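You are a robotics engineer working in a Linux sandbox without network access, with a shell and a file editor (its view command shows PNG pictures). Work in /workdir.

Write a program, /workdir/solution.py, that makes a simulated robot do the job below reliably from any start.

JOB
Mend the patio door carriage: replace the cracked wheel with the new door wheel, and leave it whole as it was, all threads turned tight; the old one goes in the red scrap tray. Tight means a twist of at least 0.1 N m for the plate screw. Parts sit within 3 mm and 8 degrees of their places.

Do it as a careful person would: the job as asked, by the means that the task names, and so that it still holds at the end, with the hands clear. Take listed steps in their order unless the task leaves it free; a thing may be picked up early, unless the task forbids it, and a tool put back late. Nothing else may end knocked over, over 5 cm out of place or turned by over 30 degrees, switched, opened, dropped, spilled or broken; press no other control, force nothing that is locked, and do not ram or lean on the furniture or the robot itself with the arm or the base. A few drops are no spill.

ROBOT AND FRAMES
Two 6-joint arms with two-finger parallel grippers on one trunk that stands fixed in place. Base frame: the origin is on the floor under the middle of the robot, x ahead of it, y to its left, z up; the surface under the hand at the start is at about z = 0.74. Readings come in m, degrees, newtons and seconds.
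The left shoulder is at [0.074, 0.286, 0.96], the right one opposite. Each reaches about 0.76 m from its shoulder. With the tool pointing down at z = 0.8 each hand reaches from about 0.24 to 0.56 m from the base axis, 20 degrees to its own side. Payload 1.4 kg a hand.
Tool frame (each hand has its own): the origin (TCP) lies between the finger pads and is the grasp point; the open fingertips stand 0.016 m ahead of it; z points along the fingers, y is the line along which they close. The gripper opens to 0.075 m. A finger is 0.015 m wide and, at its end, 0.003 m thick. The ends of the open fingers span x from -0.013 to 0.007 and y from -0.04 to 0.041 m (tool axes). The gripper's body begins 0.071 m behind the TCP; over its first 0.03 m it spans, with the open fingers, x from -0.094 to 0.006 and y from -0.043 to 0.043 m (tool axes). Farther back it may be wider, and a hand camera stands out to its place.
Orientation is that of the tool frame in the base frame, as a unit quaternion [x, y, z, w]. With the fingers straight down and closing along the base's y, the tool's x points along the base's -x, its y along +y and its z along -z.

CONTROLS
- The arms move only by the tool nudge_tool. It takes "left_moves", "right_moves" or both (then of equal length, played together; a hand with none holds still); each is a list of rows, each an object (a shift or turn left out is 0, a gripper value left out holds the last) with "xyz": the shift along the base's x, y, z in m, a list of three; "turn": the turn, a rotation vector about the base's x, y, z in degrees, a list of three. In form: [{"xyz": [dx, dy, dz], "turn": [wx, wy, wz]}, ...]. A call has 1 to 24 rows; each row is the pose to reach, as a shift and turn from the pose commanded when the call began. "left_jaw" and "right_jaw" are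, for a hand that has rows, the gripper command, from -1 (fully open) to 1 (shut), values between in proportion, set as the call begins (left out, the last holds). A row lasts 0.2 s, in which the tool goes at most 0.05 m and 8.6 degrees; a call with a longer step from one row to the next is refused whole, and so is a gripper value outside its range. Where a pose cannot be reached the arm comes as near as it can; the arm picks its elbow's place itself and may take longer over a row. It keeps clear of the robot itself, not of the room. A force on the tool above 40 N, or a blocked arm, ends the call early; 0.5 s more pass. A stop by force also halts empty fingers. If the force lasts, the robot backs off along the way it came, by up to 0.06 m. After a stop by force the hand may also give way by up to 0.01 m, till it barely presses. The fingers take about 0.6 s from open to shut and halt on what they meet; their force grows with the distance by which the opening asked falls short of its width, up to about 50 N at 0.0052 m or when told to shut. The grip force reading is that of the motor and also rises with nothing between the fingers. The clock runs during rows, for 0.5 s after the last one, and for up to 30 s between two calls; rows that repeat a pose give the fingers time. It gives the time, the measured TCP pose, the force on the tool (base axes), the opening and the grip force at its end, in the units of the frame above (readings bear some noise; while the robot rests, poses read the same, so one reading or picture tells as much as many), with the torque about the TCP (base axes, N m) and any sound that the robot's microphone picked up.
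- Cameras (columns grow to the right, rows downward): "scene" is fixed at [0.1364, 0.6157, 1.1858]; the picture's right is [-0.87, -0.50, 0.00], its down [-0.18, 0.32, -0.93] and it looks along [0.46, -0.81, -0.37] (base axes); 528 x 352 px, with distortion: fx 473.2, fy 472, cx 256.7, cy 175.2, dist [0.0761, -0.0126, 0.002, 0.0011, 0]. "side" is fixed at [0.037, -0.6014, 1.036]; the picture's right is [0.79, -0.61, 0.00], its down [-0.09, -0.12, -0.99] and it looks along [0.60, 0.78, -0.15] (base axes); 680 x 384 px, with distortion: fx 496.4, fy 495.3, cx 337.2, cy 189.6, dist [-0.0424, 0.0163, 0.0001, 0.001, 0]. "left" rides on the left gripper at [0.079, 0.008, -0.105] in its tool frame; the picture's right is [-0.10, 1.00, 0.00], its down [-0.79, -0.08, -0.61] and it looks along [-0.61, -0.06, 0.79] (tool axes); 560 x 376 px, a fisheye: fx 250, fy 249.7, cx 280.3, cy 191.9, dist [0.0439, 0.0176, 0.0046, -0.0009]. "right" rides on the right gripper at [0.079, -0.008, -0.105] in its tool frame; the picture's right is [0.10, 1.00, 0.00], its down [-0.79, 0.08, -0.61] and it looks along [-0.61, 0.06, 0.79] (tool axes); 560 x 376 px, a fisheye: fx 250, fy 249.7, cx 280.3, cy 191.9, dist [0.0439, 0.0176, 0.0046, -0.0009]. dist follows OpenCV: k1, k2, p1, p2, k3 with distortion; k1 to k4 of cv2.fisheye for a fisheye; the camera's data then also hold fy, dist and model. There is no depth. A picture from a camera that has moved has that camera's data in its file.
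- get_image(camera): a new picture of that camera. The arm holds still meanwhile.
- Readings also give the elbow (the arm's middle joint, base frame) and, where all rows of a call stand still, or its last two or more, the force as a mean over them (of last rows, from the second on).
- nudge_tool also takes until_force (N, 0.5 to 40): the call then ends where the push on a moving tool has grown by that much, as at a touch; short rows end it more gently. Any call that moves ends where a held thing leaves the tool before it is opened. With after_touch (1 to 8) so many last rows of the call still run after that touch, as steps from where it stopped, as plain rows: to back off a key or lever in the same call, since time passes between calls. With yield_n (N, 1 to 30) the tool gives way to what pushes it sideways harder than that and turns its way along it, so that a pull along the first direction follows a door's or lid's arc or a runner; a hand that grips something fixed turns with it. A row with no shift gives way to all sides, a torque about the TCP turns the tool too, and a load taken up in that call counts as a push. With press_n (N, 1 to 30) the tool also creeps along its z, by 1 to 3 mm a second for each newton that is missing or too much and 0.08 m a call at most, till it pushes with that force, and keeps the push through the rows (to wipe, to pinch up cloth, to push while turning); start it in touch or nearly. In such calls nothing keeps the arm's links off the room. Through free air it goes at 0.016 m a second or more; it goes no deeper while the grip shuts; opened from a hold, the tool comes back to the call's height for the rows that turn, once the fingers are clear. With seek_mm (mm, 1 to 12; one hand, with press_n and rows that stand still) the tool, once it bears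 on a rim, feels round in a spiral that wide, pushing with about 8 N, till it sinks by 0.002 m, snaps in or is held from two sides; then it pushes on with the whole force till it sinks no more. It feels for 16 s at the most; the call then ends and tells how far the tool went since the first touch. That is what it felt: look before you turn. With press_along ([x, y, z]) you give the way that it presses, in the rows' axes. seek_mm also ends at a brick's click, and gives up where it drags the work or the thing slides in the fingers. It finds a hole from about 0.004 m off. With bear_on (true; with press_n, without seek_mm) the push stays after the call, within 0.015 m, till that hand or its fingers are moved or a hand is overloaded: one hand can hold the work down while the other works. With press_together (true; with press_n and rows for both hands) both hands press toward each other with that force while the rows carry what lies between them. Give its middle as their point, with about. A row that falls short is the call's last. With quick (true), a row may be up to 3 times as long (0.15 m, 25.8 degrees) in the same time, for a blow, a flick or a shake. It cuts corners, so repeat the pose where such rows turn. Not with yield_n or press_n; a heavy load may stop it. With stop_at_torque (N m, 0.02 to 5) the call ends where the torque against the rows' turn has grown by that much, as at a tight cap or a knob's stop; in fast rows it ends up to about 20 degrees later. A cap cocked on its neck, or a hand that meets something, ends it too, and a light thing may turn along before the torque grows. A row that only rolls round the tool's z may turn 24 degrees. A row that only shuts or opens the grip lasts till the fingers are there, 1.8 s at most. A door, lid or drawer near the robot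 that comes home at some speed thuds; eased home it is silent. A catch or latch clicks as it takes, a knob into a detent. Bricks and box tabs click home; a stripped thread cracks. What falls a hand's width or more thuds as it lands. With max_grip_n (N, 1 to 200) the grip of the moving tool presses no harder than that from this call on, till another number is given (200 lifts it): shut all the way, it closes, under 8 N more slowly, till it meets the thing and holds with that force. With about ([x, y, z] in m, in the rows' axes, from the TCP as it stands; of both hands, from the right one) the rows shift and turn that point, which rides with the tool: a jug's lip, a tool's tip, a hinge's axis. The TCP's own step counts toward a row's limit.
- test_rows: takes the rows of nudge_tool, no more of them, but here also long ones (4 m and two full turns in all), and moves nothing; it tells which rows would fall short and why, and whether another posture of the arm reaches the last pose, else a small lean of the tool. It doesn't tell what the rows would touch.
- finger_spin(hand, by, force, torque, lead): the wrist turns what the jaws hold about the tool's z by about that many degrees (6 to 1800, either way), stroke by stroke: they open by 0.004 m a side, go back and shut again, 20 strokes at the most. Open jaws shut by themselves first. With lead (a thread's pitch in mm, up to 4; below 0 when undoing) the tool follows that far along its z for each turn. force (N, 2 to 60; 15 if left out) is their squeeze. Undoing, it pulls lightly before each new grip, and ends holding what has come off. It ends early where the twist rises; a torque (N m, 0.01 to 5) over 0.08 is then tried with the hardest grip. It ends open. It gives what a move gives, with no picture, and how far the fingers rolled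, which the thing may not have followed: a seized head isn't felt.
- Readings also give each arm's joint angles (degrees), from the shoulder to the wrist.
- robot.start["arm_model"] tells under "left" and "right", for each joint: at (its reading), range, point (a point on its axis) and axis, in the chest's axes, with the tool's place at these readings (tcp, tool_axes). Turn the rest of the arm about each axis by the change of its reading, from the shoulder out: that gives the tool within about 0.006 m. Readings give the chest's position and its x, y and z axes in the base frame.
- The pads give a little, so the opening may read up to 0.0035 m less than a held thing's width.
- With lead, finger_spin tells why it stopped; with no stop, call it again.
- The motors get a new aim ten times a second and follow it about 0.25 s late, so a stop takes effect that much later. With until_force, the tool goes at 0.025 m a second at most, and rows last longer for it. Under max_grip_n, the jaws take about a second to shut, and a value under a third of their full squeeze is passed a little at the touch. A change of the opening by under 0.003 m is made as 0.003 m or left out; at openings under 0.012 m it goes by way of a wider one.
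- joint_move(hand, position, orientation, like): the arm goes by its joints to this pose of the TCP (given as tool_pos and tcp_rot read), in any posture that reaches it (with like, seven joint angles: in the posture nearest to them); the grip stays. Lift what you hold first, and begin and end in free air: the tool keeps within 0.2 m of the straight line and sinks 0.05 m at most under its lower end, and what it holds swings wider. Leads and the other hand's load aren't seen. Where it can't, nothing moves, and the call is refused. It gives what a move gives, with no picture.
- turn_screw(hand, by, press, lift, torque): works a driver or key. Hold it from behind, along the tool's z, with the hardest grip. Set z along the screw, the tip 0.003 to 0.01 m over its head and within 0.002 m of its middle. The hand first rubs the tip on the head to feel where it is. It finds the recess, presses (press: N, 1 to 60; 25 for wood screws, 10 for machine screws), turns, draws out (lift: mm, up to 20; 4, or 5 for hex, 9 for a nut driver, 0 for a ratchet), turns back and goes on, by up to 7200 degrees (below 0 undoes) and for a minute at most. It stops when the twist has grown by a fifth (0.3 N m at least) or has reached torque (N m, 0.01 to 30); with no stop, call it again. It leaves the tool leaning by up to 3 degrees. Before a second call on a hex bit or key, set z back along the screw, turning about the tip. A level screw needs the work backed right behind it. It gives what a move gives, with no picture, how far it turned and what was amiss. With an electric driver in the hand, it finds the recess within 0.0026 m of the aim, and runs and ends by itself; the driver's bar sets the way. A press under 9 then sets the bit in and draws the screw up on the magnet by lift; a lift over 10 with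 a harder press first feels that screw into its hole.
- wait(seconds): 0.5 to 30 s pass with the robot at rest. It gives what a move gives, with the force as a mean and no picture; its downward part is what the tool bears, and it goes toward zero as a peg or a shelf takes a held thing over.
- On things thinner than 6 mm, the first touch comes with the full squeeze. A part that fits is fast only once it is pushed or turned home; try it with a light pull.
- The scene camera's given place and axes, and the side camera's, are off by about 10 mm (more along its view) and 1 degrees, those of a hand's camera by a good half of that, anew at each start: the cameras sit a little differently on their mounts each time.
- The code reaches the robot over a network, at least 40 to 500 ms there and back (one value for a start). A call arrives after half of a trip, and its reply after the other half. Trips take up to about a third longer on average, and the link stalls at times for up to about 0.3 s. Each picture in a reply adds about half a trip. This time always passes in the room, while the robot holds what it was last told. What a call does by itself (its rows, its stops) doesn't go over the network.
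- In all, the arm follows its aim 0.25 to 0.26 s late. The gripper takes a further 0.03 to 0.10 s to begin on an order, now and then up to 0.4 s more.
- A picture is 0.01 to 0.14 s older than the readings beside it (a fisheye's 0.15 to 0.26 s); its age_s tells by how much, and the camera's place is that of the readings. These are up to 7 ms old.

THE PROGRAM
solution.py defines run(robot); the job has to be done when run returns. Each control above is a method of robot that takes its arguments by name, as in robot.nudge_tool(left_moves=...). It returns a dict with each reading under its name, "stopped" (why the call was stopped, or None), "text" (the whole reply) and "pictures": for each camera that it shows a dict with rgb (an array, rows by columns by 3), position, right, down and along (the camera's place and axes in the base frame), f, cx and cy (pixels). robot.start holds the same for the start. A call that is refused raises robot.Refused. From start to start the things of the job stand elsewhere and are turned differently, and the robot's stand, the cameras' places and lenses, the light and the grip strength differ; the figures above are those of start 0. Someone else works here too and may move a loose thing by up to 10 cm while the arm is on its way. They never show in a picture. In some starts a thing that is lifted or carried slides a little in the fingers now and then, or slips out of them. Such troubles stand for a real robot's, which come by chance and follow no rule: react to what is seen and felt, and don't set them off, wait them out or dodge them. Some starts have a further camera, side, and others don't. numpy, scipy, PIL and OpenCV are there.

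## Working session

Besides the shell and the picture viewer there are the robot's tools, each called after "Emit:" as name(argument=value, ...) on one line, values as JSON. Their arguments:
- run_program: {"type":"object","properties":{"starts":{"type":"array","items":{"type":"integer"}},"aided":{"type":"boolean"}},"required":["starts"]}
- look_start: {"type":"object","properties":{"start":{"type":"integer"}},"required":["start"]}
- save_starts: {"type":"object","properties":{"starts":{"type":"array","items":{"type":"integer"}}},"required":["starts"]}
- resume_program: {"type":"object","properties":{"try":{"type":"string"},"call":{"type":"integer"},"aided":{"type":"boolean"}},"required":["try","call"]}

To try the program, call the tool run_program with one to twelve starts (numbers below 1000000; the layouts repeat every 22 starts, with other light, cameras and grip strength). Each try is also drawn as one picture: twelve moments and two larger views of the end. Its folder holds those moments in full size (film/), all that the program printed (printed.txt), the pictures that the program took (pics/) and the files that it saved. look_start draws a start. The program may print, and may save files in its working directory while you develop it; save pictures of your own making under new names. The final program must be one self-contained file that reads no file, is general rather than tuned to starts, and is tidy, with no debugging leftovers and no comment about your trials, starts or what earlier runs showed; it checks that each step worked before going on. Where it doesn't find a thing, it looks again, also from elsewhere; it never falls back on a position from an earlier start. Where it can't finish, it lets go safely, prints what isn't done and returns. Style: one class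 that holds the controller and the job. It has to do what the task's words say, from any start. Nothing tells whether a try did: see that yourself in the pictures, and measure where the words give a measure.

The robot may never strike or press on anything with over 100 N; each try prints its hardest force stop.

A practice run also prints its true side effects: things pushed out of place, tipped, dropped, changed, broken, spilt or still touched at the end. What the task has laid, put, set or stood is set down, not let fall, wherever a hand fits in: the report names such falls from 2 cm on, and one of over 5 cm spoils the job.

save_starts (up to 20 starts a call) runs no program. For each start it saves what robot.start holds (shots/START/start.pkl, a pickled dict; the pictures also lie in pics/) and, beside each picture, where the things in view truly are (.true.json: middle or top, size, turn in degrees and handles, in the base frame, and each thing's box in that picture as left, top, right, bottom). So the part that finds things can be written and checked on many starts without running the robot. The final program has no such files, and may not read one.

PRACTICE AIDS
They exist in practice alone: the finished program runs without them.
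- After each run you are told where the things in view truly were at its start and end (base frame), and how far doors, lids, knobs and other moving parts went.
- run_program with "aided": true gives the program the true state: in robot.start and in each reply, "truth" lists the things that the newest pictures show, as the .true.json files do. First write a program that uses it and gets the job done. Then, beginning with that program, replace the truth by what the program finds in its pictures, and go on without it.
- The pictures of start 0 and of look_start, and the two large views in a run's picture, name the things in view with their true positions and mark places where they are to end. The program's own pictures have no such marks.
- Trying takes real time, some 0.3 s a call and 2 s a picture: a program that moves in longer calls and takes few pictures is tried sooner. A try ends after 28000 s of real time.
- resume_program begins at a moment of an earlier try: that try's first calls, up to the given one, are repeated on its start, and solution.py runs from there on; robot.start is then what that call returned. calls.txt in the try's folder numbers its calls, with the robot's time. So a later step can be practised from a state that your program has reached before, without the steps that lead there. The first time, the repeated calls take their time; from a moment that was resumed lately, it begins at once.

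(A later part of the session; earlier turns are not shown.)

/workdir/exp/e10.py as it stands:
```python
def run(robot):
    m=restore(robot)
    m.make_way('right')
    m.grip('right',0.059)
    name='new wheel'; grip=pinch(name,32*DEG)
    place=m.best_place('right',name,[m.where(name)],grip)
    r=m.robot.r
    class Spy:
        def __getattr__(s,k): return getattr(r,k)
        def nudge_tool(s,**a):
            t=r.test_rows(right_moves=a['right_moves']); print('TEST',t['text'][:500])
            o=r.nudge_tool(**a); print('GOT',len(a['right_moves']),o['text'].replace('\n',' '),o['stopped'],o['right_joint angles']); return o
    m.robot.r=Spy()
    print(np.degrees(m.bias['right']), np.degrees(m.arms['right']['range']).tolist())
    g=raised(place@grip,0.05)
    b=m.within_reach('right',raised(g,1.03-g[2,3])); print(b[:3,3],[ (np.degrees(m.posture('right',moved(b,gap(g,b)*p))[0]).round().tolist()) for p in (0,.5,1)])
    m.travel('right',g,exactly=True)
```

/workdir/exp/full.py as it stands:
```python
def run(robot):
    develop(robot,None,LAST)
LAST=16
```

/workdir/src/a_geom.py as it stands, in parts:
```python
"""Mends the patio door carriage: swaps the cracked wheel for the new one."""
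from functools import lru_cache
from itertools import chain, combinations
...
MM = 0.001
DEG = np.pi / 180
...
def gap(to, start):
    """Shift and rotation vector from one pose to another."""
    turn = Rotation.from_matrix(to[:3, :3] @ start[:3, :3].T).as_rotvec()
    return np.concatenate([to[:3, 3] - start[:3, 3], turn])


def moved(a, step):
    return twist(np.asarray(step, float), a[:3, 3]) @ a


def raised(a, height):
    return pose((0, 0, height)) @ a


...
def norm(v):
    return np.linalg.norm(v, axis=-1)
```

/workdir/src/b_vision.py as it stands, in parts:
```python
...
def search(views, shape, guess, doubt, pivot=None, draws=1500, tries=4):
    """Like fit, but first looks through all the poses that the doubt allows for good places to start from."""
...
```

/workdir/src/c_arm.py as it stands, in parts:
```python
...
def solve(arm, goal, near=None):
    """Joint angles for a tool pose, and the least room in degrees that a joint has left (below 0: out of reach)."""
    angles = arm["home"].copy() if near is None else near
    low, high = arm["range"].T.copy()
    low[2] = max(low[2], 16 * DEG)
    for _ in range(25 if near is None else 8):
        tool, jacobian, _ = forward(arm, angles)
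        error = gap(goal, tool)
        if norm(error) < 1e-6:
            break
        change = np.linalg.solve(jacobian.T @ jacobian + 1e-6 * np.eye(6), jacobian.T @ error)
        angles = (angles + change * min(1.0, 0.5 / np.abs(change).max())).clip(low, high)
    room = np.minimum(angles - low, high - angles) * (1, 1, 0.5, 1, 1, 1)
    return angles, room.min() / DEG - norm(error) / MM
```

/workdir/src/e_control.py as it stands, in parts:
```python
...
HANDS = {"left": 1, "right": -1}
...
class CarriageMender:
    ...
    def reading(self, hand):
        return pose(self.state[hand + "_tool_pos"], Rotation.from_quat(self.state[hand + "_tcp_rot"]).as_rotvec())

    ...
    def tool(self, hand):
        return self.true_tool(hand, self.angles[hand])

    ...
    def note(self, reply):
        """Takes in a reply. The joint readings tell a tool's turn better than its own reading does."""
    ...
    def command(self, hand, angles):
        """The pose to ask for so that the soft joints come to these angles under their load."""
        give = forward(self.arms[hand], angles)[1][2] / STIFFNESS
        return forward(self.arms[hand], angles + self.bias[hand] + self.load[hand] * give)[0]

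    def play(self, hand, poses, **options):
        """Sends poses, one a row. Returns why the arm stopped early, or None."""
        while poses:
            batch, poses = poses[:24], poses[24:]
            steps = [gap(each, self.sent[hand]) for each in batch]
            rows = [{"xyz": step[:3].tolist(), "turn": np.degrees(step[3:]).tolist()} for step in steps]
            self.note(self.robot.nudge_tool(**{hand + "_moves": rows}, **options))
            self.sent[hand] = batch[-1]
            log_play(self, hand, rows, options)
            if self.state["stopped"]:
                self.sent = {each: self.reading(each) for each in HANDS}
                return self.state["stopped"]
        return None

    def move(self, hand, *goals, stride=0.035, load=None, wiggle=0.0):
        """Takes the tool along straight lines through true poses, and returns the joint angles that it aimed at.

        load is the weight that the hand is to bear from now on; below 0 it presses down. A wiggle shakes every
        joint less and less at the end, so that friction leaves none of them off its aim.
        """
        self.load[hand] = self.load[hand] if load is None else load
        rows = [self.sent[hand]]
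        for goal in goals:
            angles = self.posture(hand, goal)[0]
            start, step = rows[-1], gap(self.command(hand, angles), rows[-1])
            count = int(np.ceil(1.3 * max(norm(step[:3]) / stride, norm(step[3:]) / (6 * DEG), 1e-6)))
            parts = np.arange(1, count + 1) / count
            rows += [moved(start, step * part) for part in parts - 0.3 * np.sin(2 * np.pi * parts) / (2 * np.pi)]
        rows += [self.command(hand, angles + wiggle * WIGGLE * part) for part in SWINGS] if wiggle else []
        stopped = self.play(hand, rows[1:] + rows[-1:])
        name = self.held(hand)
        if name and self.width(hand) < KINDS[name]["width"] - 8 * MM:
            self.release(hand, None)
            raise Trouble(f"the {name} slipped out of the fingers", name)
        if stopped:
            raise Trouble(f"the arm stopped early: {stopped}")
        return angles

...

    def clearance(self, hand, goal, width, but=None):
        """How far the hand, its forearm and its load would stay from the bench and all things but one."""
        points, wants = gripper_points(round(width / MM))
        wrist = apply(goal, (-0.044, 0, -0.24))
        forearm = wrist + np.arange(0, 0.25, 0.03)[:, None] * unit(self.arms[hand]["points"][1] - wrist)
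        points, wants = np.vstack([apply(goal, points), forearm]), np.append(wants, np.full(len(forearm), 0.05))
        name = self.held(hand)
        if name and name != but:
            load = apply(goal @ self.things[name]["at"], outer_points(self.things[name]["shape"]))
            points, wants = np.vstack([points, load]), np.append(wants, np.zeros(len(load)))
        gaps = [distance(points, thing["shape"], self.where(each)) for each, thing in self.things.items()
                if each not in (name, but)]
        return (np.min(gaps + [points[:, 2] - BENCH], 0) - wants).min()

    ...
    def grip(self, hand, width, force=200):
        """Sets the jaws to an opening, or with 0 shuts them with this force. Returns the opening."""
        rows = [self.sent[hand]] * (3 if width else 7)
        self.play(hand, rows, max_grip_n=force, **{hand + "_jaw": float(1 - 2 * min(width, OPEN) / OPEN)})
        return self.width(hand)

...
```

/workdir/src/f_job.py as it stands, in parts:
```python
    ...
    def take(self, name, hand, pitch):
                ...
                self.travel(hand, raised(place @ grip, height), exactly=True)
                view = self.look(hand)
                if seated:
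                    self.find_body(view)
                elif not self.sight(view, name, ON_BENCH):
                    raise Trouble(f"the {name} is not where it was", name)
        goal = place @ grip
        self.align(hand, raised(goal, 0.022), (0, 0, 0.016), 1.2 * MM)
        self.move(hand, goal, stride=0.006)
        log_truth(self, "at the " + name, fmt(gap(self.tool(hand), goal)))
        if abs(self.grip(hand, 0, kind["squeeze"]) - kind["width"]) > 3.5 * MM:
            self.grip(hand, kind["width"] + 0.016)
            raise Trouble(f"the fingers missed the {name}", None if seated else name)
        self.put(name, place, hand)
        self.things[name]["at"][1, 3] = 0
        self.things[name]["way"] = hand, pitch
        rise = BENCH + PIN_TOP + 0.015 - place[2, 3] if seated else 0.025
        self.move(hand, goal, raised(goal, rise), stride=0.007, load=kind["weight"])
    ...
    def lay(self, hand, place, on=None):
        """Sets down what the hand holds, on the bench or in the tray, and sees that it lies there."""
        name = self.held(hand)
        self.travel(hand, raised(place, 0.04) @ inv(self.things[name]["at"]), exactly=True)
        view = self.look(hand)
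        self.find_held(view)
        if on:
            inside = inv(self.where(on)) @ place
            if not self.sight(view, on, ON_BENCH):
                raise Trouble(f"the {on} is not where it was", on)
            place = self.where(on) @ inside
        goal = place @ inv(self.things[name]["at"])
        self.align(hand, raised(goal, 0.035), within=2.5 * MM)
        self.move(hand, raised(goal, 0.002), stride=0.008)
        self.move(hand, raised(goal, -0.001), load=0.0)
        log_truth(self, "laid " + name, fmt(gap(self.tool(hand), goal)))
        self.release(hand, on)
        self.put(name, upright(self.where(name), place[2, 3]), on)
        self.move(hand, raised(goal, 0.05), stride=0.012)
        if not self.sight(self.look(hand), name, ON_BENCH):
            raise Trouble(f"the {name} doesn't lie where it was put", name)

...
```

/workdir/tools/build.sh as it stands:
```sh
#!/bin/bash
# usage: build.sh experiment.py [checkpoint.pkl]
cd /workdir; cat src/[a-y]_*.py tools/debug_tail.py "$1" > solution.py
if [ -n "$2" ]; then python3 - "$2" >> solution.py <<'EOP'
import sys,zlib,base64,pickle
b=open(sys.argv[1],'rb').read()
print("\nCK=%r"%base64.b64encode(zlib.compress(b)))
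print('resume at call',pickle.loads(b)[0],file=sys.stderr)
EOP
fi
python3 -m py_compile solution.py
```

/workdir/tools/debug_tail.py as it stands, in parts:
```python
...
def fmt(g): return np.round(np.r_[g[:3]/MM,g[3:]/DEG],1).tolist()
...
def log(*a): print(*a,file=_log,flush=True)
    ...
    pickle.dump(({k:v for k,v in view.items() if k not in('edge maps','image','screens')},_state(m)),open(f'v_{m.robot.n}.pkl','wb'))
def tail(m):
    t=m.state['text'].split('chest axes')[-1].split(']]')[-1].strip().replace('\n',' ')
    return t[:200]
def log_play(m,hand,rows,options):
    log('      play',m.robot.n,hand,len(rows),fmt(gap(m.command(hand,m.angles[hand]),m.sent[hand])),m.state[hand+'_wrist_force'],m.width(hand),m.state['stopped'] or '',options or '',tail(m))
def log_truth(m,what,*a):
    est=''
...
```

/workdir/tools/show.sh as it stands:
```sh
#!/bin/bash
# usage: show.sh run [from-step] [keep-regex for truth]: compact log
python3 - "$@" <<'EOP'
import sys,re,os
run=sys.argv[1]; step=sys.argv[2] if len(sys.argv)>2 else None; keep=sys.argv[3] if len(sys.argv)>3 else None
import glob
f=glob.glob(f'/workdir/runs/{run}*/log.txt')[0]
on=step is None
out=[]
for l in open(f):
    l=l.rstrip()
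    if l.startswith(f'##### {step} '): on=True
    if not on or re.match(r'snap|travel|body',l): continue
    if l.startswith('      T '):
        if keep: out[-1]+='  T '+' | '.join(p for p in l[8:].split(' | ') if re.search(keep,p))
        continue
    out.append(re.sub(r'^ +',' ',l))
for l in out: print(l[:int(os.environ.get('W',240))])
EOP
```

Emit:
resume_program(try="runs/021_start0", call=143)

```text
start 0: the program ran to its end; ended at 345 s after 5 calls; force stops 0; side effects: none; picture: runs/022_start0/film.png
truly, at the start (base frame, m): door wheel middle [0.6, -0.029, 0.748], turned 132.0 degrees; door wheel middle [0.484, -0.14, 0.764], turned -90.0 degrees; side plate middle [0.49, -0.1, 0.788], turned -90.0 degrees; plate screw middle [0.49, -0.006, 0.782], turned -90.0 degrees; plate screw middle [0.49, -0.194, 0.782], turned -90.0 degrees; cracked wheel middle [0.484, -0.06, 0.764], turned -90.0 degrees; red scrap tray top [0.536, 0.13, 0.744], turned -34.0 degrees; carriage body middle [0.49, -0.1, 0.767], turned -90.0 degrees; scrap tray middle [0.536, 0.13, 0.754], turned -124.0 degrees; electric cross screwdriver middle [0.6, -0.343, 0.899], turned -94.0 degrees; way bar (green end pushed in: it drives in; red: o middle [0.595, -0.343, 0.848], slid to 0.005 (shut -0.005, open 0.005); electric cross screwdriver shaft middle [0.6, -0.344, 0.795], turned to -0.0 degrees (shut 0.0, open 360.0); tool block middle [0.601, -0.344, 0.775], turned -94.0 degrees
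truly, at the end (base frame, m): door wheel middle [0.6, -0.029, 0.748], turned 132.0 degrees; spacer ring middle [0.4, 0.033, 0.743], turned -47.0 degrees; door wheel middle [0.484, -0.14, 0.764], turned -90.0 degrees; spacer ring middle [0.484, -0.14, 0.775], turned -90.0 degrees; side plate middle [0.371, -0.13, 0.749], turned -90.0 degrees; plate screw middle [0.372, -0.035, 0.748], turned -71.0 degrees; plate screw middle [0.372, -0.223, 0.748], turned 3.0 degrees; cracked wheel middle [0.534, 0.129, 0.752], turned -110.0 degrees; red scrap tray top [0.536, 0.13, 0.744], turned -34.0 degrees; carriage body middle [0.49, -0.1, 0.767], turned -90.0 degrees; scrap tray middle [0.536, 0.13, 0.754], turned -124.0 degrees; leaflet middle [0.822, -0.029, 0.873], turned -101.0 degrees; electric cross screwdriver shaft middle [0.601, -0.344, 0.795], turned to 7732.3 degrees (shut 0.0, open 360.0); tool block middle [0.601, -0.344, 0.775], turned -94.0 degrees; way bar (green end pushed in: it drives in; red: o middle [0.607, -0.345, 0.848], slid to -0.005 (shut -0.005, open 0.005); electric cross screwdriver middle [0.603, -0.345, 0.899], turned -94.0 degrees
truly, parts that move: way bar (green end pushed in: it drives in; red: o slides from -5 (shut) to 5 (open) mm: 5 at the start, -5 to 5 on the way, -5 at the end; electric cross screwdriver shaft turns from 0 (shut) to 360 (open) degrees: -0 at the start, -0 to 7732.3 on the way, 7732.3 at the end
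[-0.083  -0.0049 -0.0778 -0.0912  0.0346 -0.0777] [[-148.0, 173.0], [-88.0, 118.00000000000001], [2.0, 175.0], [-88.0, 88.0], [2.0, 178.0], [-118.00000000000001, 118.00000000000001]]
[ 0.5434 -0.0474  1.03  ] [[27.0, 54.0, 16.0, 78.0, 90.0, -0.0], [27.0, 49.0, 50.0, 46.0, 90.0, -0.0], [27.0, 63.0, 50.0, 33.0, 90.0, -0.0]]
TEST every row is in reach
GOT 24 clock: 341.8 left_tool_pos: [0.2998, 0.3332, 1.0306] left_tcp_rot: [0.185, 0.975, -0.024, 0.12] left_wrist_force: [0.5,  ... : [[1.0, 0.0, 0.0], [0.0, 1.0, 0.0], [0.0, 0.0, 1.0]] [26.8, 62.7, 0.0, 49.5, 34.1, 90.1, -0.2]
TEST every row is in reach
GOT 12 clock: 345.1 left_tool_pos: [0.2998, 0.3332, 1.0305] left_tcp_rot: [0.185, 0.975, -0.024, 0.12] left_wrist_force: [0.7,  ... : [[1.0, 0.0, 0.0], [0.0, 1.0, 0.0], [0.0, 0.0, 1.0]] [26.9, 62.5, 0.0, 50.6, 32.6, 90.0, -0.2]
```

```bash
cd /workdir; cat runs/022_start0/log.txt | cut -c1-200; python3 - <<'EOF'
s=open('exp/e10.py').read()
s=s.replace("    name='new wheel';","    m.grip('right',0.059)\n    name='new wheel';").replace("o['text'][:120].replace('\\n',' '),'...',o['text'].split('chest axes')[-1][-300:],","o['text'].replace('\\n',' '),o['stopped'],")
open('exp/e10.py','w').write(s)
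EOF
tools/build.sh exp/e10.py runs/021_start0/ck_08.pkl
```

```text
travel left [0.29 0.34 1.03] lift 0 least 230
      play 144 left 20 [2.4, 2.1, 2.8, 0.1, -0.5, 0.1] [1.0, -0.4, 0.2] 0.0572   
PRINT [-0.083  -0.0049 -0.0778 -0.0912  0.0346 -0.0777] [[-148.0, 173.0], [-88.0, 118.00000000000001], [2.0, 175.0], [-88.0, 88.0], [2.0, 178.0], [-118.00000000000001, 118.00000000000001]]
PRINT [ 0.5434 -0.0474  1.03  ] [[27.0, 54.0, 16.0, 78.0, 90.0, -0.0], [27.0, 49.0, 50.0, 46.0, 90.0, -0.0], [27.0, 63.0, 50.0, 33.0, 90.0, -0.0]]
travel right [ 0.6001 -0.0177  0.8095] lift 0 least 142
PRINT TEST every row is in reach
PRINT GOT 24 clock: 341.8 left_tool_pos: [0.2998, 0.3332, 1.0306] left_tcp_rot: [0.185, 0.975, -0.024, 0.12] left_wrist_force: [0.5,  ... : [[1.0, 0.0, 0.0], [0.0, 1.0, 0.0], [0.0, 0.0, 1.0]] [26.8, 6
      play 145 right 24 [-0.3, -2.1, 2.2, -0.2, 0.4, -0.3] [-3.1, -1.5, -0.4] 0.037   
PRINT TEST every row is in reach
PRINT GOT 12 clock: 345.1 left_tool_pos: [0.2998, 0.3332, 1.0305] left_tcp_rot: [0.185, 0.975, -0.024, 0.12] left_wrist_force: [0.7,  ... : [[1.0, 0.0, 0.0], [0.0, 1.0, 0.0], [0.0, 0.0, 1.0]] [26.9, 6
      play 146 right 12 [0.3, -0.8, -0.0, 0.2, -0.1, -0.1] [-0.1, 0.2, 0.1] 0.037   resume at call 143
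```

Emit:
resume_program(try="runs/021_start0", call=143)

```text
start 0: the program ran to its end; ended at 345 s after 6 calls; force stops 0; side effects: none; picture: runs/023_start0/film.png
truly, at the start (base frame, m): door wheel middle [0.6, -0.029, 0.748], turned 132.0 degrees; door wheel middle [0.484, -0.14, 0.764], turned -90.0 degrees; side plate middle [0.49, -0.1, 0.788], turned -90.0 degrees; plate screw middle [0.49, -0.006, 0.782], turned -90.0 degrees; plate screw middle [0.49, -0.194, 0.782], turned -90.0 degrees; cracked wheel middle [0.484, -0.06, 0.764], turned -90.0 degrees; red scrap tray top [0.536, 0.13, 0.744], turned -34.0 degrees; carriage body middle [0.49, -0.1, 0.767], turned -90.0 degrees; scrap tray middle [0.536, 0.13, 0.754], turned -124.0 degrees; electric cross screwdriver middle [0.6, -0.343, 0.899], turned -94.0 degrees; way bar (green end pushed in: it drives in; red: o middle [0.595, -0.343, 0.848], slid to 0.005 (shut -0.005, open 0.005); electric cross screwdriver shaft middle [0.6, -0.344, 0.795], turned to -0.0 degrees (shut 0.0, open 360.0); tool block middle [0.601, -0.344, 0.775], turned -94.0 degrees
truly, at the end (base frame, m): door wheel middle [0.6, -0.029, 0.748], turned 132.0 degrees; spacer ring middle [0.4, 0.033, 0.743], turned -47.0 degrees; door wheel middle [0.484, -0.14, 0.764], turned -90.0 degrees; spacer ring middle [0.484, -0.14, 0.775], turned -90.0 degrees; side plate middle [0.371, -0.13, 0.749], turned -90.0 degrees; plate screw middle [0.372, -0.035, 0.748], turned -71.0 degrees; plate screw middle [0.372, -0.223, 0.748], turned 3.0 degrees; cracked wheel middle [0.534, 0.129, 0.752], turned -110.0 degrees; red scrap tray top [0.536, 0.13, 0.744], turned -34.0 degrees; carriage body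 middle [0.49, -0.1, 0.767], turned -90.0 degrees; electric cross screwdriver middle [0.603, -0.345, 0.899], turned -94.0 degrees; scrap tray middle [0.536, 0.13, 0.754], turned -124.0 degrees; way bar (green end pushed in: it drives in; red: o middle [0.607, -0.345, 0.848], slid to -0.005 (shut -0.005, open 0.005); leaflet middle [0.822, -0.029, 0.873], turned -101.0 degrees; electric cross screwdriver shaft middle [0.601, -0.344, 0.795], turned to 7732.3 degrees (shut 0.0, open 360.0); tool block middle [0.601, -0.344, 0.775], turned -94.0 degrees
truly, parts that move: way bar (green end pushed in: it drives in; red: o slides from -5 (shut) to 5 (open) mm: 5 at the start, -5 to 5 on the way, -5 at the end; electric cross screwdriver shaft turns from 0 (shut) to 360 (open) degrees: -0 at the start, -0 to 7732.3 on the way, 7732.3 at the end
[-0.083  -0.0049 -0.0778 -0.0912  0.0346 -0.0777] [[-148.0, 173.0], [-88.0, 118.00000000000001], [2.0, 175.0], [-88.0, 88.0], [2.0, 178.0], [-118.00000000000001, 118.00000000000001]]
[ 0.5434 -0.0474  1.03  ] [[27.0, 54.0, 16.0, 78.0, 90.0, -0.0], [27.0, 49.0, 50.0, 46.0, 90.0, -0.0], [27.0, 63.0, 50.0, 33.0, 90.0, -0.0]]
TEST every row is in reach
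GOT 24 clock: 341.4 left_tool_pos: [0.3001, 0.3331, 1.0309] left_tcp_rot: [0.186, 0.975, -0.022, 0.121] left_wrist_force: [0.8, 0.0, 0.0] left_torque: [-0.01, -0.04, 0.02] left_width: 0.0572 left_grip_force: 0.0 left_joint angles: [-7.5, -8.3, 0.0, 99.7, 76.2, 83.3, -28.4] left_elbow: [0.042, 0.2979, 1.2211] right_tool_pos: [0.537, -0.061, 1.0319] right_tcp_rot: [-0.226, 0.933, 0.064, 0.273] right_wrist_force: [-1.8, 0.2, -0.7] right_torque: [0.0, -0.02, 0.05] right_width: 0.059 right_grip_force: 0.1 right_joint angles: [26.7, 53.2, 0.0, 16.9, 77.4, 89.9, -0.6] right_elbow: [0.2671, -0.1959, 1.1181] right hand out of reach, approached as far as the arm can: row 15 (row 15: the arm can't take that pose from this posture; short by 0.003 m and 0.0 degrees) right joints allow a turn about the tool's z of: [20.0, -20.0] chest position: [0.0001, -0.0001, 0.9602] chest axes: [[1.0, 0.0, -0.0001], [0.0, 1.0, 0.0], [0.0001, 0.0, 1.0]] None [26.7, 53.2, 0.0, 16.9, 77.4, 89.9, -0.6]
TEST every row is in reach
GOT 12 clock: 344.7 left_tool_pos: [0.3, 0.3331, 1.0309] left_tcp_rot: [0.186, 0.975, -0.022, 0.121] left_wrist_force: [1.0, -0.7, 1.1] left_torque: [-0.01, -0.01, 0.02] left_width: 0.0572 left_grip_force: 0.1 left_joint angles: [-7.5, -8.4, 0.0, 99.8, 76.2, 83.3, -28.4] left_elbow: [0.042, 0.2979, 1.2211] right_tool_pos: [0.5364, -0.0605, 1.0354] right_tcp_rot: [-0.225, 0.931, 0.067, 0.279] right_wrist_force: [1.3, 0.0, 1.2] right_torque: [-0.03, 0.0, 0.03] right_width: 0.059 right_grip_force: 0.0 right_joint angles: [26.7, 49.9, 0.0, 22.8, 73.9, 89.8, -0.5] right_elbow: [0.258, -0.2, 1.13] right joints allow a turn about the tool's z of: [120.0, -120.0] chest position: [0.0, -0.0001, 0.9602] chest axes: [[1.0, 0.0, 0.0], [0.0, 1.0, 0.0], [0.0, 0.0, 1.0]] None [26.7, 49.9, 0.0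, 22.8, 73.9, 89.8, -0.5]
```

```bash
cd /workdir; python3 - <<'EOF'
s=open('tools/debug_tail.py').read()
a=s.index('def tail(m):'); b=s.index('def log_play')
s=s[:a]+'''def tail(m):
    import re
    L=[l for l in m.state['text'].split('\\n') if not re.match(r'(clock|left_|right_|chest |(left|right) joints allow)',l)]
    return ' '.join(L)[:200]
'''+s[b:]
open('tools/debug_tail.py','w').write(s)

s=open('src/c_arm.py').read()
s=s.replace("16 * DEG","19 * DEG")
open('src/c_arm.py','w').write(s)
s=open('src/a_geom.py').read()
s=s.replace("from functools import","import re\nfrom functools import")
open('src/a_geom.py','w').write(s)

s=open('src/e_control.py').read()
a=s.index('    def play(self'); b=s.index('    def move(self')
s=s[:a]+'''    def play(self, hand, poses, **options):
        """Sends poses, one a row, and leaves out those just out of reach. Returns why the arm stopped early, or None."""
        while poses:
            steps = [gap(each, self.sent[hand]) for each in poses[:24]]
            if norm(steps[0][:3]) > 0.05 or norm(steps[0][3:]) > 8.5 * DEG:
                return "out of reach"
            rows = [{"xyz": step[:3].tolist(), "turn": np.degrees(step[3:]).tolist()} for step in steps]
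            self.note(self.robot.nudge_tool(**{hand + "_moves": rows}, **options))
            short = re.search(r"out of reach.*?row (\\d+)", self.state["text"])
            self.sent[hand] = self.command(hand, self.angles[hand]) if short else poses[len(rows) - 1]
            poses = poses[max(int(short[1]), 1) if short else len(rows):]
            log_play(self, hand, rows, options)
            if self.state["stopped"]:
                self.sent = {each: self.reading(each) for each in HANDS}
                return self.state["stopped"]
        return None

'''+s[b:]
a=s.index('    def clearance(self')
s=s[:a]+'''    def creep(self, hand, goal, stride=0.006, within=0.8 * MM):
        """Goes the last bit to a goal without shaking, and makes up for what friction holds the joints back."""
        aim = goal
        for _ in range(4):
            self.move(hand, aim, stride=stride)
            lag = gap(goal, self.tool(hand))
            log("   creep", fmt(lag))
            if norm(lag[:3] * (0.5, 0.5, 1)) < within or norm(gap(aim, goal)[:3]) > 6 * MM:
                return
            aim = moved(aim, 0.8 * lag)

'''+s[a:]
open('src/e_control.py','w').write(s)

s=open('src/f_job.py').read()
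s=s.replace('''        self.move(hand, goal, stride=0.006)
        log_truth(self, "at the " + name''','''        self.creep(hand, goal)
        log_truth(self, "at the " + name''')
s=s.replace('''        self.move(hand, raised(goal, 0.002), stride=0.008)
        self.move(hand, raised(goal, -0.001), load=0.0)
''','''        self.creep(hand, goal, 0.008)
        self.move(hand, raised(goal, -0.002), load=0.0)
''')
open('src/f_job.py','w').write(s)
EOF
tools/build.sh exp/full.py runs/021_start0/ck_08.pkl
```

```text
resume at call 143
```

Emit:
resume_program(try="runs/021_start0", call=143, aided=true)

```text
start 0: the program ran to its end; ended at 763 s after 190 calls; force stops 0; side effects: none; picture: runs/024_start0/film.png
truly, at the start (base frame, m): door wheel middle [0.6, -0.029, 0.748], turned 132.0 degrees; door wheel middle [0.484, -0.14, 0.764], turned -90.0 degrees; side plate middle [0.49, -0.1, 0.788], turned -90.0 degrees; plate screw middle [0.49, -0.006, 0.782], turned -90.0 degrees; plate screw middle [0.49, -0.194, 0.782], turned -90.0 degrees; cracked wheel middle [0.484, -0.06, 0.764], turned -90.0 degrees; red scrap tray top [0.536, 0.13, 0.744], turned -34.0 degrees; carriage body middle [0.49, -0.1, 0.767], turned -90.0 degrees; scrap tray middle [0.536, 0.13, 0.754], turned -124.0 degrees; electric cross screwdriver middle [0.6, -0.343, 0.899], turned -94.0 degrees; way bar (green end pushed in: it drives in; red: o middle [0.595, -0.343, 0.848], slid to 0.005 (shut -0.005, open 0.005); electric cross screwdriver shaft middle [0.6, -0.344, 0.795], turned to -0.0 degrees (shut 0.0, open 360.0); tool block middle [0.601, -0.344, 0.775], turned -94.0 degrees
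truly, at the end (base frame, m): door wheel middle [0.483, -0.061, 0.764], turned 118.0 degrees; spacer ring middle [0.484, -0.061, 0.775], turned -89.0 degrees; door wheel middle [0.483, -0.14, 0.764], turned -91.0 degrees; spacer ring middle [0.483, -0.14, 0.775], turned -91.0 degrees; side plate middle [0.49, -0.101, 0.788], turned -90.0 degrees; plate screw middle [0.49, -0.006, 0.782], turned -163.0 degrees; plate screw middle [0.49, -0.194, 0.782], turned -68.0 degrees; cracked wheel middle [0.534, 0.129, 0.752], turned -110.0 degrees; red scrap tray top [0.536, 0.13, 0.744], turned -34.0 degrees; electric cross screwdriver middle [0.604, -0.345, 0.899], turned -94.0 degrees; way bar (green end pushed in: it drives in; red: o middle [0.598, -0.344, 0.849], slid to 0.005 (shut -0.005, open 0.005); electric cross screwdriver shaft middle [0.601, -0.344, 0.795], turned to 4663.4 degrees (shut 0.0, open 360.0); tool block middle [0.601, -0.344, 0.775], turned -94.0 degrees; carriage body middle [0.49, -0.1, 0.767], turned -90.0 degrees; scrap tray middle [0.536, 0.13, 0.754], turned -124.0 degrees
truly, parts that move: way bar (green end pushed in: it drives in; red: o slides from -5 (shut) to 5 (open) mm: 5 at the start, -5 to 5 on the way, 5 at the end; electric cross screwdriver shaft turns from 0 (shut) to 360 (open) degrees: -0 at the start, -0 to 7732.3 on the way, 4663.4 at the end
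```

```bash
cd /workdir; W=210 tools/show.sh 024 8 'plate|ring|r wheel' | grep -v "^ play\|^sight right stand" | awk '/##### 11/{exit}1' | sed 's/r wheel \[-6, -40, 24\] 0 | //; s/er ring \[-6, -40, 35\] 0 | //'; W=200 tools/show.sh 024 13 'shaft|screw' | awk '/##### 15/{exit}1' | grep -v "align\|sight\|refine"
```

```text
##### 8 fit the new wheel
plan new wheel ('right', 0.5585053606381855)
sight right new wheel 0.81 60 [-1.1, 1.3, 0.3, 0.1, -0.1, -0.0] 0.4
sight right new wheel 0.69 52 [-0.4, -0.2, 0.2, 0.1, -0.1, -0.0] 0.4
 align [-1.1 -0.9 -2.2]
 align [0.3 0.6 2.2]
 creep [-2.0, -0.5, -6.0, -0.2, 0.3, 0.1]
 creep [0.4, 0.3, 1.2, -0.0, -0.1, -0.0]
 creep [-0.4, -0.5, -0.4, -0.1, 0.1, -0.0]
>> at the new wheel [0.4, 0.5, 0.4, 0.1, -0.1, 0.0]  T r wheel [110, 71, 8] 0 | er ring [-90, 133, 3] 0 | e plate [-119, -30, 9] 0
>> lifted new wheel [-2.7, -1.7, -8.0, -0.4, 0.9, 0.0]  new wheel@[107.6, 69.5, 19.4]  T r wheel [106, 70, 27] 1 | er ring [-90, 133, 3] 0 | e plate [-119, -3
refine new wheel 0.63 38 [-4.0, -2.2, 0.6, 0.3, -0.1, -0.1] 5
refine new wheel 0.56 34 [0.1, 0.1, -0.1, -0.2, 0.1, -0.0] 5
 align [0.2 1.5 6. ]
 align [-0.4 -0.8 -0.7]
 creep [-1.4, -2.5, -3.3, -0.3, 0.1, -0.1]
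 creep [-0.3, -0.9, -0.1, -0.3, 0.2, -0.1]
>> laid new wheel [-0.0, 1.2, 0.1, 0.3, -0.2, 0.2]  new wheel@[-172.5, 134.3, 0.1]  T r wheel [-170, 136, 8] 0 | er ring [-90, 133, 3] 0 | e plate [-119, -30,
sight right new wheel 0.83 61 [1.9, 2.0, 0.3, 0.0, 0.1, -0.0] 0.3
plan new wheel ('right', 0.17453292519943295)
sight right new wheel 0.85 62 [0.0, 0.4, -0.4, -0.0, -0.1, -0.0] 0.2
sight right new wheel 0.78 56 [-0.1, 0.0, 0.0, 0.0, 0.0, 0.0] 0.0
 align [0.9 0.9 3.7]
 align [0.2 0.1 0.7]
 creep [-1.0, -1.9, -3.2, -0.4, 0.2, 0.1]
 creep [0.3, -1.3, 0.5, -0.1, 0.1, -0.0]
 creep [-0.6, 0.4, 0.2, -0.1, 0.1, 0.2]
>> at the new wheel [0.6, -0.4, -0.2, 0.1, -0.1, -0.2]  T r wheel [-170, 136, 8] 0 | er ring [-90, 133, 3] 0 | e plate [-119, -30, 9] 0
>> lifted new wheel [-0.8, -1.2, -6.4, -0.5, 0.4, 0.0]  new wheel@[-170.9, 136.2, 19.6]  T r wheel [-173, 135, 27] 0 | er ring [-90, 133, 3] 0 | e plate [-119
refine new wheel 0.69 41 [-1.1, -1.7, -1.0, -0.2, 0.1, -0.0] 1
refine new wheel 0.76 45 [-0.0, -0.0, 0.1, 0.0, -0.1, 0.0] 1
 align [-0.2  1.5 10.8]
 align [-1.2 -0.5 -2.4]
 align [2.3 0.5 1.6]
 align [-1.8 -1.  -2.4]
 align [-0.5  0.1 -0.5]
refine new wheel 0.76 45 [0.0, 0.1, -0.0, -0.0, -0.0, 0.0] 1
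 align [-0.2 -0.2  6.1]
 align [-0.1  0.2 -0.5]
>> over the pin 50.5  new wheel@[-6.1, 40.3, 50.5]  T r wheel [-6, 40, 59] 0 | er ring [-90, 133, 3] 0 | e plate [-119, -30, 9] 0
>> pushed 42.4 [0.9, -0.4, -0.1]  new wheel@[-6.5, 40.1, 42.4]  T r wheel [-6, 40, 51] 0 | er ring [-90, 133, 3] 0 | e plate [-119, -30, 9] 0
>> pushed 33.9 [-1.2, 0.0, -0.6]  new wheel@[-7.0, 39.3, 33.9]  T r wheel [-7, 40, 42] 0 | er ring [-90, 133, 3] 0 | e plate [-119, -30, 9] 0
>> pushed 33.9 [-1.2, 0.0, -0.6]  new wheel@[-7.0, 39.3, 33.9]  T r wheel [-7, 40, 42] 0 | er ring [-90, 133, 3] 0 | e plate [-119, -30, 9] 0
>> pushed 16.3 [2.9, 2.0, 2.2]  new wheel@[-7.0, 40.0, 16.3]  T r wheel [-7, 40, 24] 0 | er ring [-90, 133, 3] 0 | e plate [-119, -30, 9] 0
>> pushed 16.3 [2.9, 2.0, 2.2]  new wheel@[-7.0, 40.0, 16.3]  T r wheel [-7, 40, 24] 0 | er ring [-90, 133, 3] 0 | e plate [-119, -30, 9] 0
>> pushed 16.3 [2.9, 2.0, 2.2]  new wheel@[-7.0, 40.0, 16.3]  T r wheel [-7, 40, 24] 0 | er ring [-90, 133, 3] 0 | e plate [-119, -30, 9] 0
refine new wheel 0.86 58 [-0.1, 0.3, -0.5, -0.1, -0.1, 0.0] 1
>> seated new wheel [-0.1, 0.3, -0.5, -0.1, -0.1, 0.0]  T r wheel [-7, 40, 24] 0 | er ring [-90, 133, 3] 0 | e plate [-119, -30, 9] 0
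=== checkpoint 09 call 194 clock 445.3 cpu 5
##### 9 fit the spacer
plan spacer ('right', 0.17453292519943295)
sight right spacer 0.82 39 [0.2, 0.3, -0.1, -0.0, -0.0, -0.0] 0.1
sight right spacer 0.69 33 [-0.3, -0.2, -0.0, -0.0, -0.0, -0.0] 0.0
 align [1.2 0.7 4. ]
 align [ 0.7 -0.9 -0.4]
 creep [-1.3, -0.5, -3.9, -0.2, 0.2, -0.0]
 creep [-1.9, -0.9, -0.5, -0.3, 0.3, -0.0]
 creep [0.7, 0.6, 2.5, 0.1, -0.1, 0.0]
 creep [1.2, 1.6, 2.1, 0.2, -0.2, 0.1]
>> at the spacer [-1.2, -1.6, -2.1, -0.2, 0.2, -0.1]  T r wheel [-7, 40, 24] 0 | er ring [-90, 133, 3] 0 | e plate [-119, -30, 9] 0
>> lifted spacer [-0.7, -1.2, -4.9, -0.4, 0.3, -0.0]  spacer@[-89.7, 133.2, 22.2]  T r wheel [-7, 40, 24] 0 | er ring [-89, 133, 25] 0 | e plate [-119, -30, 9
refine spacer 0.66 19 [-0.4, -0.5, -0.6, -0.1, 0.1, -0.0] 1
refine spacer 0.66 19 [0.1, -0.0, -0.1, -0.0, 0.1, -0.0] 1
 align [-1.   2.1  7.7]
 align [-0.1  1.   2.6]
 align [-0.  -0.6  0.4]
refine spacer 0.67 20 [0.3, 0.0, -0.1, -0.0, 0.1, 0.0] 1
 align [ 0.  -0.   6.9]
 align [ 0.7 -0.3 -0.7]
 align [-0.3  0.4  0.3]
>> over the pin 51.3  spacer@[-6.3, 40.4, 51.3]  T r wheel [-7, 40, 24] 0 | er ring [-6, 40, 55] 0 | e plate [-119, -30, 9] 0
>> pushed 43.1 [-1.2, -0.3, 0.3]  spacer@[-5.4, 40.7, 43.1]  T r wheel [-7, 40, 24] 0 | er ring [-5, 40, 47] 0 | e plate [-119, -30, 9] 0
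>> pushed 32.9 [-0.3, -1.3, 0.8]  spacer@[-6.8, 39.7, 32.9]  T r wheel [-7, 40, 24] 0 | er ring [-7, 39, 36] 0 | e plate [-119, -30, 9] 0
>> pushed 32.9 [-0.3, -1.3, 0.8]  spacer@[-6.8, 39.7, 32.9]  T r wheel [-7, 40, 24] 0 | er ring [-7, 39, 36] 0 | e plate [-119, -30, 9] 0
>> pushed 31.3 [-0.6, 0.4, 1.8]  spacer@[-6.7, 39.6, 31.3]  T r wheel [-7, 40, 24] 0 | er ring [-7, 39, 35] 0 | e plate [-119, -30, 9] 0
>> pushed 31.3 [-0.6, 0.4, 1.8]  spacer@[-6.7, 39.6, 31.3]  T r wheel [-7, 40, 24] 0 | er ring [-7, 39, 35] 0 | e plate [-119, -30, 9] 0
>> pushed 31.3 [-0.6, 0.4, 1.8]  spacer@[-6.7, 39.6, 31.3]  T r wheel [-7, 40, 24] 0 | er ring [-7, 39, 35] 0 | e plate [-119, -30, 9] 0
refine spacer 0.74 36 [0.1, -0.3, -0.5, -0.0, 0.2, -0.0] 1
>> seated spacer [0.0, -0.3, -0.5, -0.0, 0.2, 0.0]  T r wheel [-7, 40, 24] 0 | er ring [-7, 39, 35] 0 | e plate [-119, -30, 9] 0
=== checkpoint 10 call 221 clock 504.9 cpu 7
##### 10 fit the plate
plan plate ('right', 0.17453292519943295)
sight right plate 0.9 244 [0.1, 0.0, -0.4, 0.0, -0.1, -0.0] 0.3
sight right plate 0.91 238 [0.2, 0.3, -0.2, 0.0, -0.1, 0.0] 0.1
 align [-1.3 -1.3  1.5]
 align [0.2 0.2 0.8]
 creep [-1.4, -0.1, -3.3, -0.2, 0.2, 0.1]
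 creep [0.4, -0.9, 0.0, -0.1, 0.0, -0.0]
>> at the plate [-0.4, 0.9, -0.0, 0.1, -0.0, 0.0]  T r wheel [-7, 40, 24] 0 | er ring [-7, 39, 35] 0 | e plate [-119, -30, 9] 0
>> lifted plate [-2.3, -0.3, -1.9, -0.1, 0.1, 0.0]  plate@[-121.9, -29.1, 23.5]  T r wheel [-7, 40, 24] 0 | er ring [-7, 39, 35] 0 | e plate [-122, -30, 32] 0
refine plate 0.87 218 [-0.6, -0.1, -1.0, -0.0, -0.1, 0.1] 1
refine plate 0.83 210 [0.0, -0.0, 0.0, 0.0, 0.1, 0.0] 1
 align [ 1.   0.6 12. ]
 align [2.2 1.5 3.6]
 align [-1.5 -1.1 -3.3]
 align [-0.4  0.3 -0.6]
refine plate 0.81 204 [0.0, -0.0, -0.0, 0.0, 0.1, -0.0] 1
 align [-0.7  0.5  5.9]
 align [-0.6 -0.8 -0.7]
 align [ 0.5  0.3 -0.9]
>> over the pin 50.1  plate@[0.5, 0.3, 50.1]  T r wheel [-7, 40, 24] 0 | er ring [-7, 39, 35] 0 | e plate [1, -1, 60] 0
>> pushed 45.1 [1.7, 0.9, -0.6]  plate@[3.4, 0.9, 45.1]  T r wheel [-7, 40, 24] 0 | er ring [-7, 39, 35] 0 | e plate [4, 0, 55] 1
>> pushed 44.7 [-0.3, -0.4, 0.6]  plate@[3.1, 0.8, 44.7]  T r wheel [-7, 40, 24] 0 | er ring [-7, 39, 35] 0 | e plate [4, 0, 55] 1
>> pushed 44.7 [1.3, 0.5, 1.2]  plate@[2.2, 0.7, 44.7]  T r wheel [-7, 40, 24] 0 | er ring [-7, 39, 35] 0 | e plate [2, 0, 55] 1
>> pushed 39.4 [-0.4, 1.0, 1.5]  plate@[-0.7, -0.1, 39.4]  T r wheel [-7, 40, 24] 0 | er ring [-6, 39, 35] 0 | e plate [0, -1, 50] 1
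>> pushed 39.4 [-0.4, 1.0, 1.5]  plate@[-0.7, -0.1, 39.4]  T r wheel [-7, 40, 24] 0 | er ring [-6, 39, 35] 0 | e plate [0, -1, 50] 1
>> pushed 39.4 [-0.4, 1.0, 1.5]  plate@[-0.7, -0.1, 39.4]  T r wheel [-7, 40, 24] 0 | er ring [-6, 39, 35] 0 | e plate [0, -1, 50] 1
refine plate 0.84 228 [-0.2, -0.0, 2.5, 1.1, -0.3, -0.4] 1
>> seated plate [-0.2, -0.0, 2.5, 1.1, -0.4, -0.4]  T r wheel [-7, 40, 24] 0 | er ring [-6, 39, 35] 0 | e plate [0, -1, 50] 1
=== checkpoint 11 call 249 clock 570.6 cpu 10
##### 13 turn the first screw
 play 275 right 21 [-0.1, 0.3, 0.7, -0.1, 0.1, 0.3] [0.8, -0.5, -4.4] 0.0418
 play 277 right 16 [0.3, -0.7, 0.2, -0.1, -0.1, 0.0] [1.2, -0.4, -2.6] 0.0418
 play 279 right 13 [-0.5, 0.2, -0.9, -0.1, 0.1, 0.0] [-0.3, -0.3, -3.7] 0.0418
 play 280 right 13 [0.3, -0.4, 1.0, -0.0, -0.3, -0.0] [-0.9, 0.4, -4.2] 0.0418
 play 281 right 13 [0.6, 0.3, 1.4, 0.2, 0.0, 0.2] [0.4, -0.5, -3.2] 0.0418
 play 282 right 13 [0.6, -0.5, -0.4, -0.1, 0.2, 0.0] [-0.2, -0.6, -3.8] 0.0418
 play 283 right 13 [-0.3, 0.2, -0.4, -0.0, -0.1, -0.0] [0.2, 0.2, -2.7] 0.0418
>> over the screw  driver@[0.0, -93.8, 57.4]  T e screw [4, 97, 47] 1 | e screw [0, -94, 46] 0 | r shaft [0, -95, 58] 7732.3
 play 284 right 4 [-0.2, 0.2, 2.4, 0.0, -0.2, 0.0] [-0.1, 0.4, -2.4] 0.0418
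>> down  driver@[0.4, -93.8, 53.1]  T e screw [4, 97, 47] 1 | e screw [0, -94, 46] 0 | r shaft [0, -95, 54] 7732.3
 play 285 right 2 [-0.1, 0.5, 0.4, 0.1, 0.0, 0.0] [-0.7, 0.7, -1.6] 0.0418
>> set in  driver@[-0.2, -93.2, 51.7]  T e screw [4, 97, 47] 1 | e screw [0, -94, 46] 0 | r shaft [-1, -94, 52] 7732.3
 play 286 right 4 [0.7, -0.3, -0.0, 0.2, 0.0, -0.1] [1.6, 0.1, 7.2] 0.0418
>> running [0.05, -0.07, -0.05] [1.6, 0.1, 7.2]  driver@[0.6, -93.7, 49.4]  T e screw [0, 94, 46] 0 | e screw [0, -94, 45] 0 | r shaft [0, -94, 50] 7512.6
>> running [0.05, -0.16, -0.02] [0.9, -0.1, 6.4]  driver@[0.6, -93.4, 48.4]  T e screw [0, 94, 46] 0 | e screw [0, -94, 44] 0 | r shaft [0, -94, 49] 7197.6
>> running [0.04, -0.13, 0.01] [1.1, -0.3, 5.5]  driver@[0.8, -93.4, 47.7]  T e screw [0, 94, 46] 0 | e screw [0, -94, 43] 0 | r shaft [0, -94, 48] 6962.8
>> running [0.08, -0.18, -0.03] [1.1, 0.1, 4.8]  driver@[0.8, -93.4, 47.2]  T e screw [0, 94, 46] 0 | e screw [0, -94, 43] 0 | r shaft [0, -94, 48] 6757.3
>> running [0.06, -0.2, 0.03] [1.7, 0.1, 5.3]  driver@[0.6, -93.4, 46.7]  T e screw [0, 94, 46] 0 | e screw [0, -94, 42] 0 | r shaft [0, -94, 47] 6572.9
>> running [0.04, -0.19, 0.0] [1.1, 0.7, 4.4]  driver@[0.8, -93.4, 46.3]  T e screw [0, 94, 46] 0 | e screw [0, -94, 42] 0 | r shaft [0, -94, 47] 6410.1
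>> running [0.06, -0.16, 0.07] [1.7, 0.7, 4.7]  driver@[0.7, -93.2, 46.4]  T e screw [0, 94, 46] 0 | e screw [0, -94, 42] 0 | r shaft [0, -94, 47] 6280.2
>> running [0.07, -0.09, 0.59] [-0.3, -0.4, 9.0]  driver@[0.4, -93.6, 46.2]  T e screw [0, 94, 46] 0 | e screw [0, -94, 42] 0 | r shaft [0, -94, 46] 6229.9
>> running [-0.01, -0.1, 0.32] [-0.1, -0.1, 7.1]  driver@[0.4, -94.0, 46.2] heard: click  T e screw [0, 94, 46] 0 | e screw [0, -94, 42] 0 | r shaft [0, -94, 46] 6214.1
 play 295 right 4 [0.9, 0.7, -1.0, -0.4, 0.1, 2.0] [-0.4, -0.4, -2.1] 0.0418
>> eased  driver@[0.3, -94.0, 46.2]  T e screw [0, 94, 46] 0 | e screw [0, -94, 42] 0 | r shaft [0, -94, 47] 6214.1
 play 296 right 8 [2.1, 2.1, -17.7, -0.6, 1.0, 1.6] [0.4, -0.6, -10.2] 0.0418
>> off the screw [ 0.3  0.  -1.1] [ 2.1  1.1  0.4 -0.1 -0.6 -1.  -0.9 -1.1 -1.1]  driver@[-0.8, -93.4, 53.7]  T e screw [0, 95, 46] 2 | e screw [-1, -93, 48] 2 | r shaft [-1, -93, 53] 6214.1
=== checkpoint 14 call 296 clock 681.0 cpu 13
##### 14 turn the second screw
 play 297 right 20 [0.0, -0.0, -2.1, 0.1, 0.3, 0.1] [1.0, 0.1, -2.4] 0.0418
 play 299 right 16 [-0.2, 1.1, 1.6, 0.0, 0.0, 0.1] [-0.3, -0.7, -2.7] 0.0418
 play 301 right 13 [-0.1, -0.8, -1.3, -0.1, 0.1, -0.1] [1.0, 1.2, -3.5] 0.0418
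 play 302 right 13 [-0.6, -0.3, -0.3, -0.1, 0.1, 0.0] [-1.6, -1.4, -4.3] 0.0418
 play 303 right 13 [0.5, -0.5, 0.3, 0.1, -0.1, -0.2] [1.0, 1.3, -3.9] 0.0418
 play 304 right 13 [-0.2, 0.2, 1.3, 0.2, -0.2, -0.1] [1.6, 0.3, -2.5] 0.0418
 play 305 right 13 [0.2, 0.5, 1.8, 0.1, -0.1, -0.0] [0.8, 0.8, -2.6] 0.0418
 play 306 right 13 [0.1, -0.3, -2.3, -0.0, 0.2, 0.1] [0.8, 1.1, -3.1] 0.0418
>> over the screw  driver@[-0.4, 93.7, 55.5]  T e screw [0, 94, 46] 0 | e screw [0, -94, 42] 0 | r shaft [0, 94, 56] 6214.1
 play 307 right 4 [0.7, 0.0, 0.4, -0.0, 0.1, 0.0] [1.0, 1.9, -1.0] 0.0418
>> down  driver@[0.4, 93.9, 51.2]  T e screw [0, 94, 46] 0 | e screw [0, -94, 42] 0 | r shaft [0, 94, 52] 6214.1
 play 308 right 2 [0.6, -0.0, -0.6, 0.0, 0.1, 0.1] [-4.8, -2.8, -3.8] 0.0418
>> set in  driver@[0.3, 94.1, 50.7]  T e screw [0, 94, 46] 0 | e screw [0, -94, 42] 0 | r shaft [0, 94, 52] 6214.1
 play 309 right 4 [0.7, 1.1, 1.1, 0.1, 0.1, 0.2] [-0.5, 0.7, 6.5] 0.0418
>> running [0.06, -0.07, 0.02] [-0.5, 0.7, 6.5]  driver@[0.2, 95.2, 50.5]  T e screw [0, 94, 45] 0 | e screw [0, -94, 42] 0 | r shaft [0, 94, 51] 6043.4
>> running [0.11, -0.12, 0.03] [0.1, 0.3, 6.2]  driver@[0.3, 95.2, 49.5]  T e screw [0, 94, 44] 0 | e screw [0, -94, 42] 0 | r shaft [0, 94, 50] 5690.3
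>> running [0.08, -0.1, 0.04] [0.0, 0.1, 6.0]  driver@[0.0, 95.4, 48.7]  T e screw [0, 94, 43] 0 | e screw [0, -94, 42] 0 | r shaft [0, 94, 49] 5361.5
>> running [0.12, -0.09, -0.01] [1.0, 1.5, 6.4]  driver@[0.2, 95.4, 47.8]  T e screw [0, 94, 42] 0 | e screw [0, -94, 42] 0 | r shaft [0, 94, 48] 5063.2
>> running [0.1, -0.13, 0.03] [-0.7, 0.7, 5.4]  driver@[0.0, 95.1, 47.2]  T e screw [0, 94, 42] 0 | e screw [0, -94, 42] 0 | r shaft [0, 94, 48] 4801.7
>> running [0.05, -0.13, 0.3] [0.6, 1.1, 6.3]  driver@[0.1, 94.9, 46.3] heard: click  T e screw [0, 94, 42] 0 | e screw [0, -94, 42] 0 | r shaft [0, 94, 46] 4663.3
>> running [-0.02, -0.04, 0.22] [-0.1, -0.1, 8.0]  driver@[0.2, 94.8, 46.2]  T e screw [0, 94, 42] 0 | e screw [0, -94, 42] 0 | r shaft [0, 94, 46] 4663.3
>> running [0.0, -0.08, 0.25] [1.2, 0.0, 7.0]  driver@[0.1, 95.0, 46.2]  T e screw [0, 94, 42] 0 | e screw [0, -94, 42] 0 | r shaft [0, 94, 46] 4663.3
>> running [0.01, -0.07, 0.22] [-0.4, -0.2, 7.6]  driver@[0.1, 95.0, 46.2]  T e screw [0, 94, 42] 0 | e screw [0, -94, 42] 0 | r shaft [0, 94, 46] 4663.3
 play 318 right 4 [1.1, 0.6, -1.2, -0.4, 0.1, 1.5] [0.5, 0.6, -1.8] 0.0418
>> eased  driver@[0.6, 93.7, 46.0]  T e screw [0, 94, 42] 0 | e screw [0, -94, 42] 0 | r shaft [0, 94, 47] 4663.3
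 play 319 right 8 [2.8, 2.9, -21.2, -1.1, 1.0, 1.4] [-0.4, -0.8, -9.8] 0.0418
>> off the screw [ 0.6 -0.3 -1.3] [ 3.2  2.2  1.4  0.5 -0.1 -1.  -1.1 -1.1 -1.1]  driver@[-0.1, 93.9, 50.0]  T e screw [0, 93, 44] 1 | e screw [0, -95, 42] 1 | r shaft [0, 93, 49] 4663.4
=== checkpoint 15 call 319 clock 729.1 cpu 15
```

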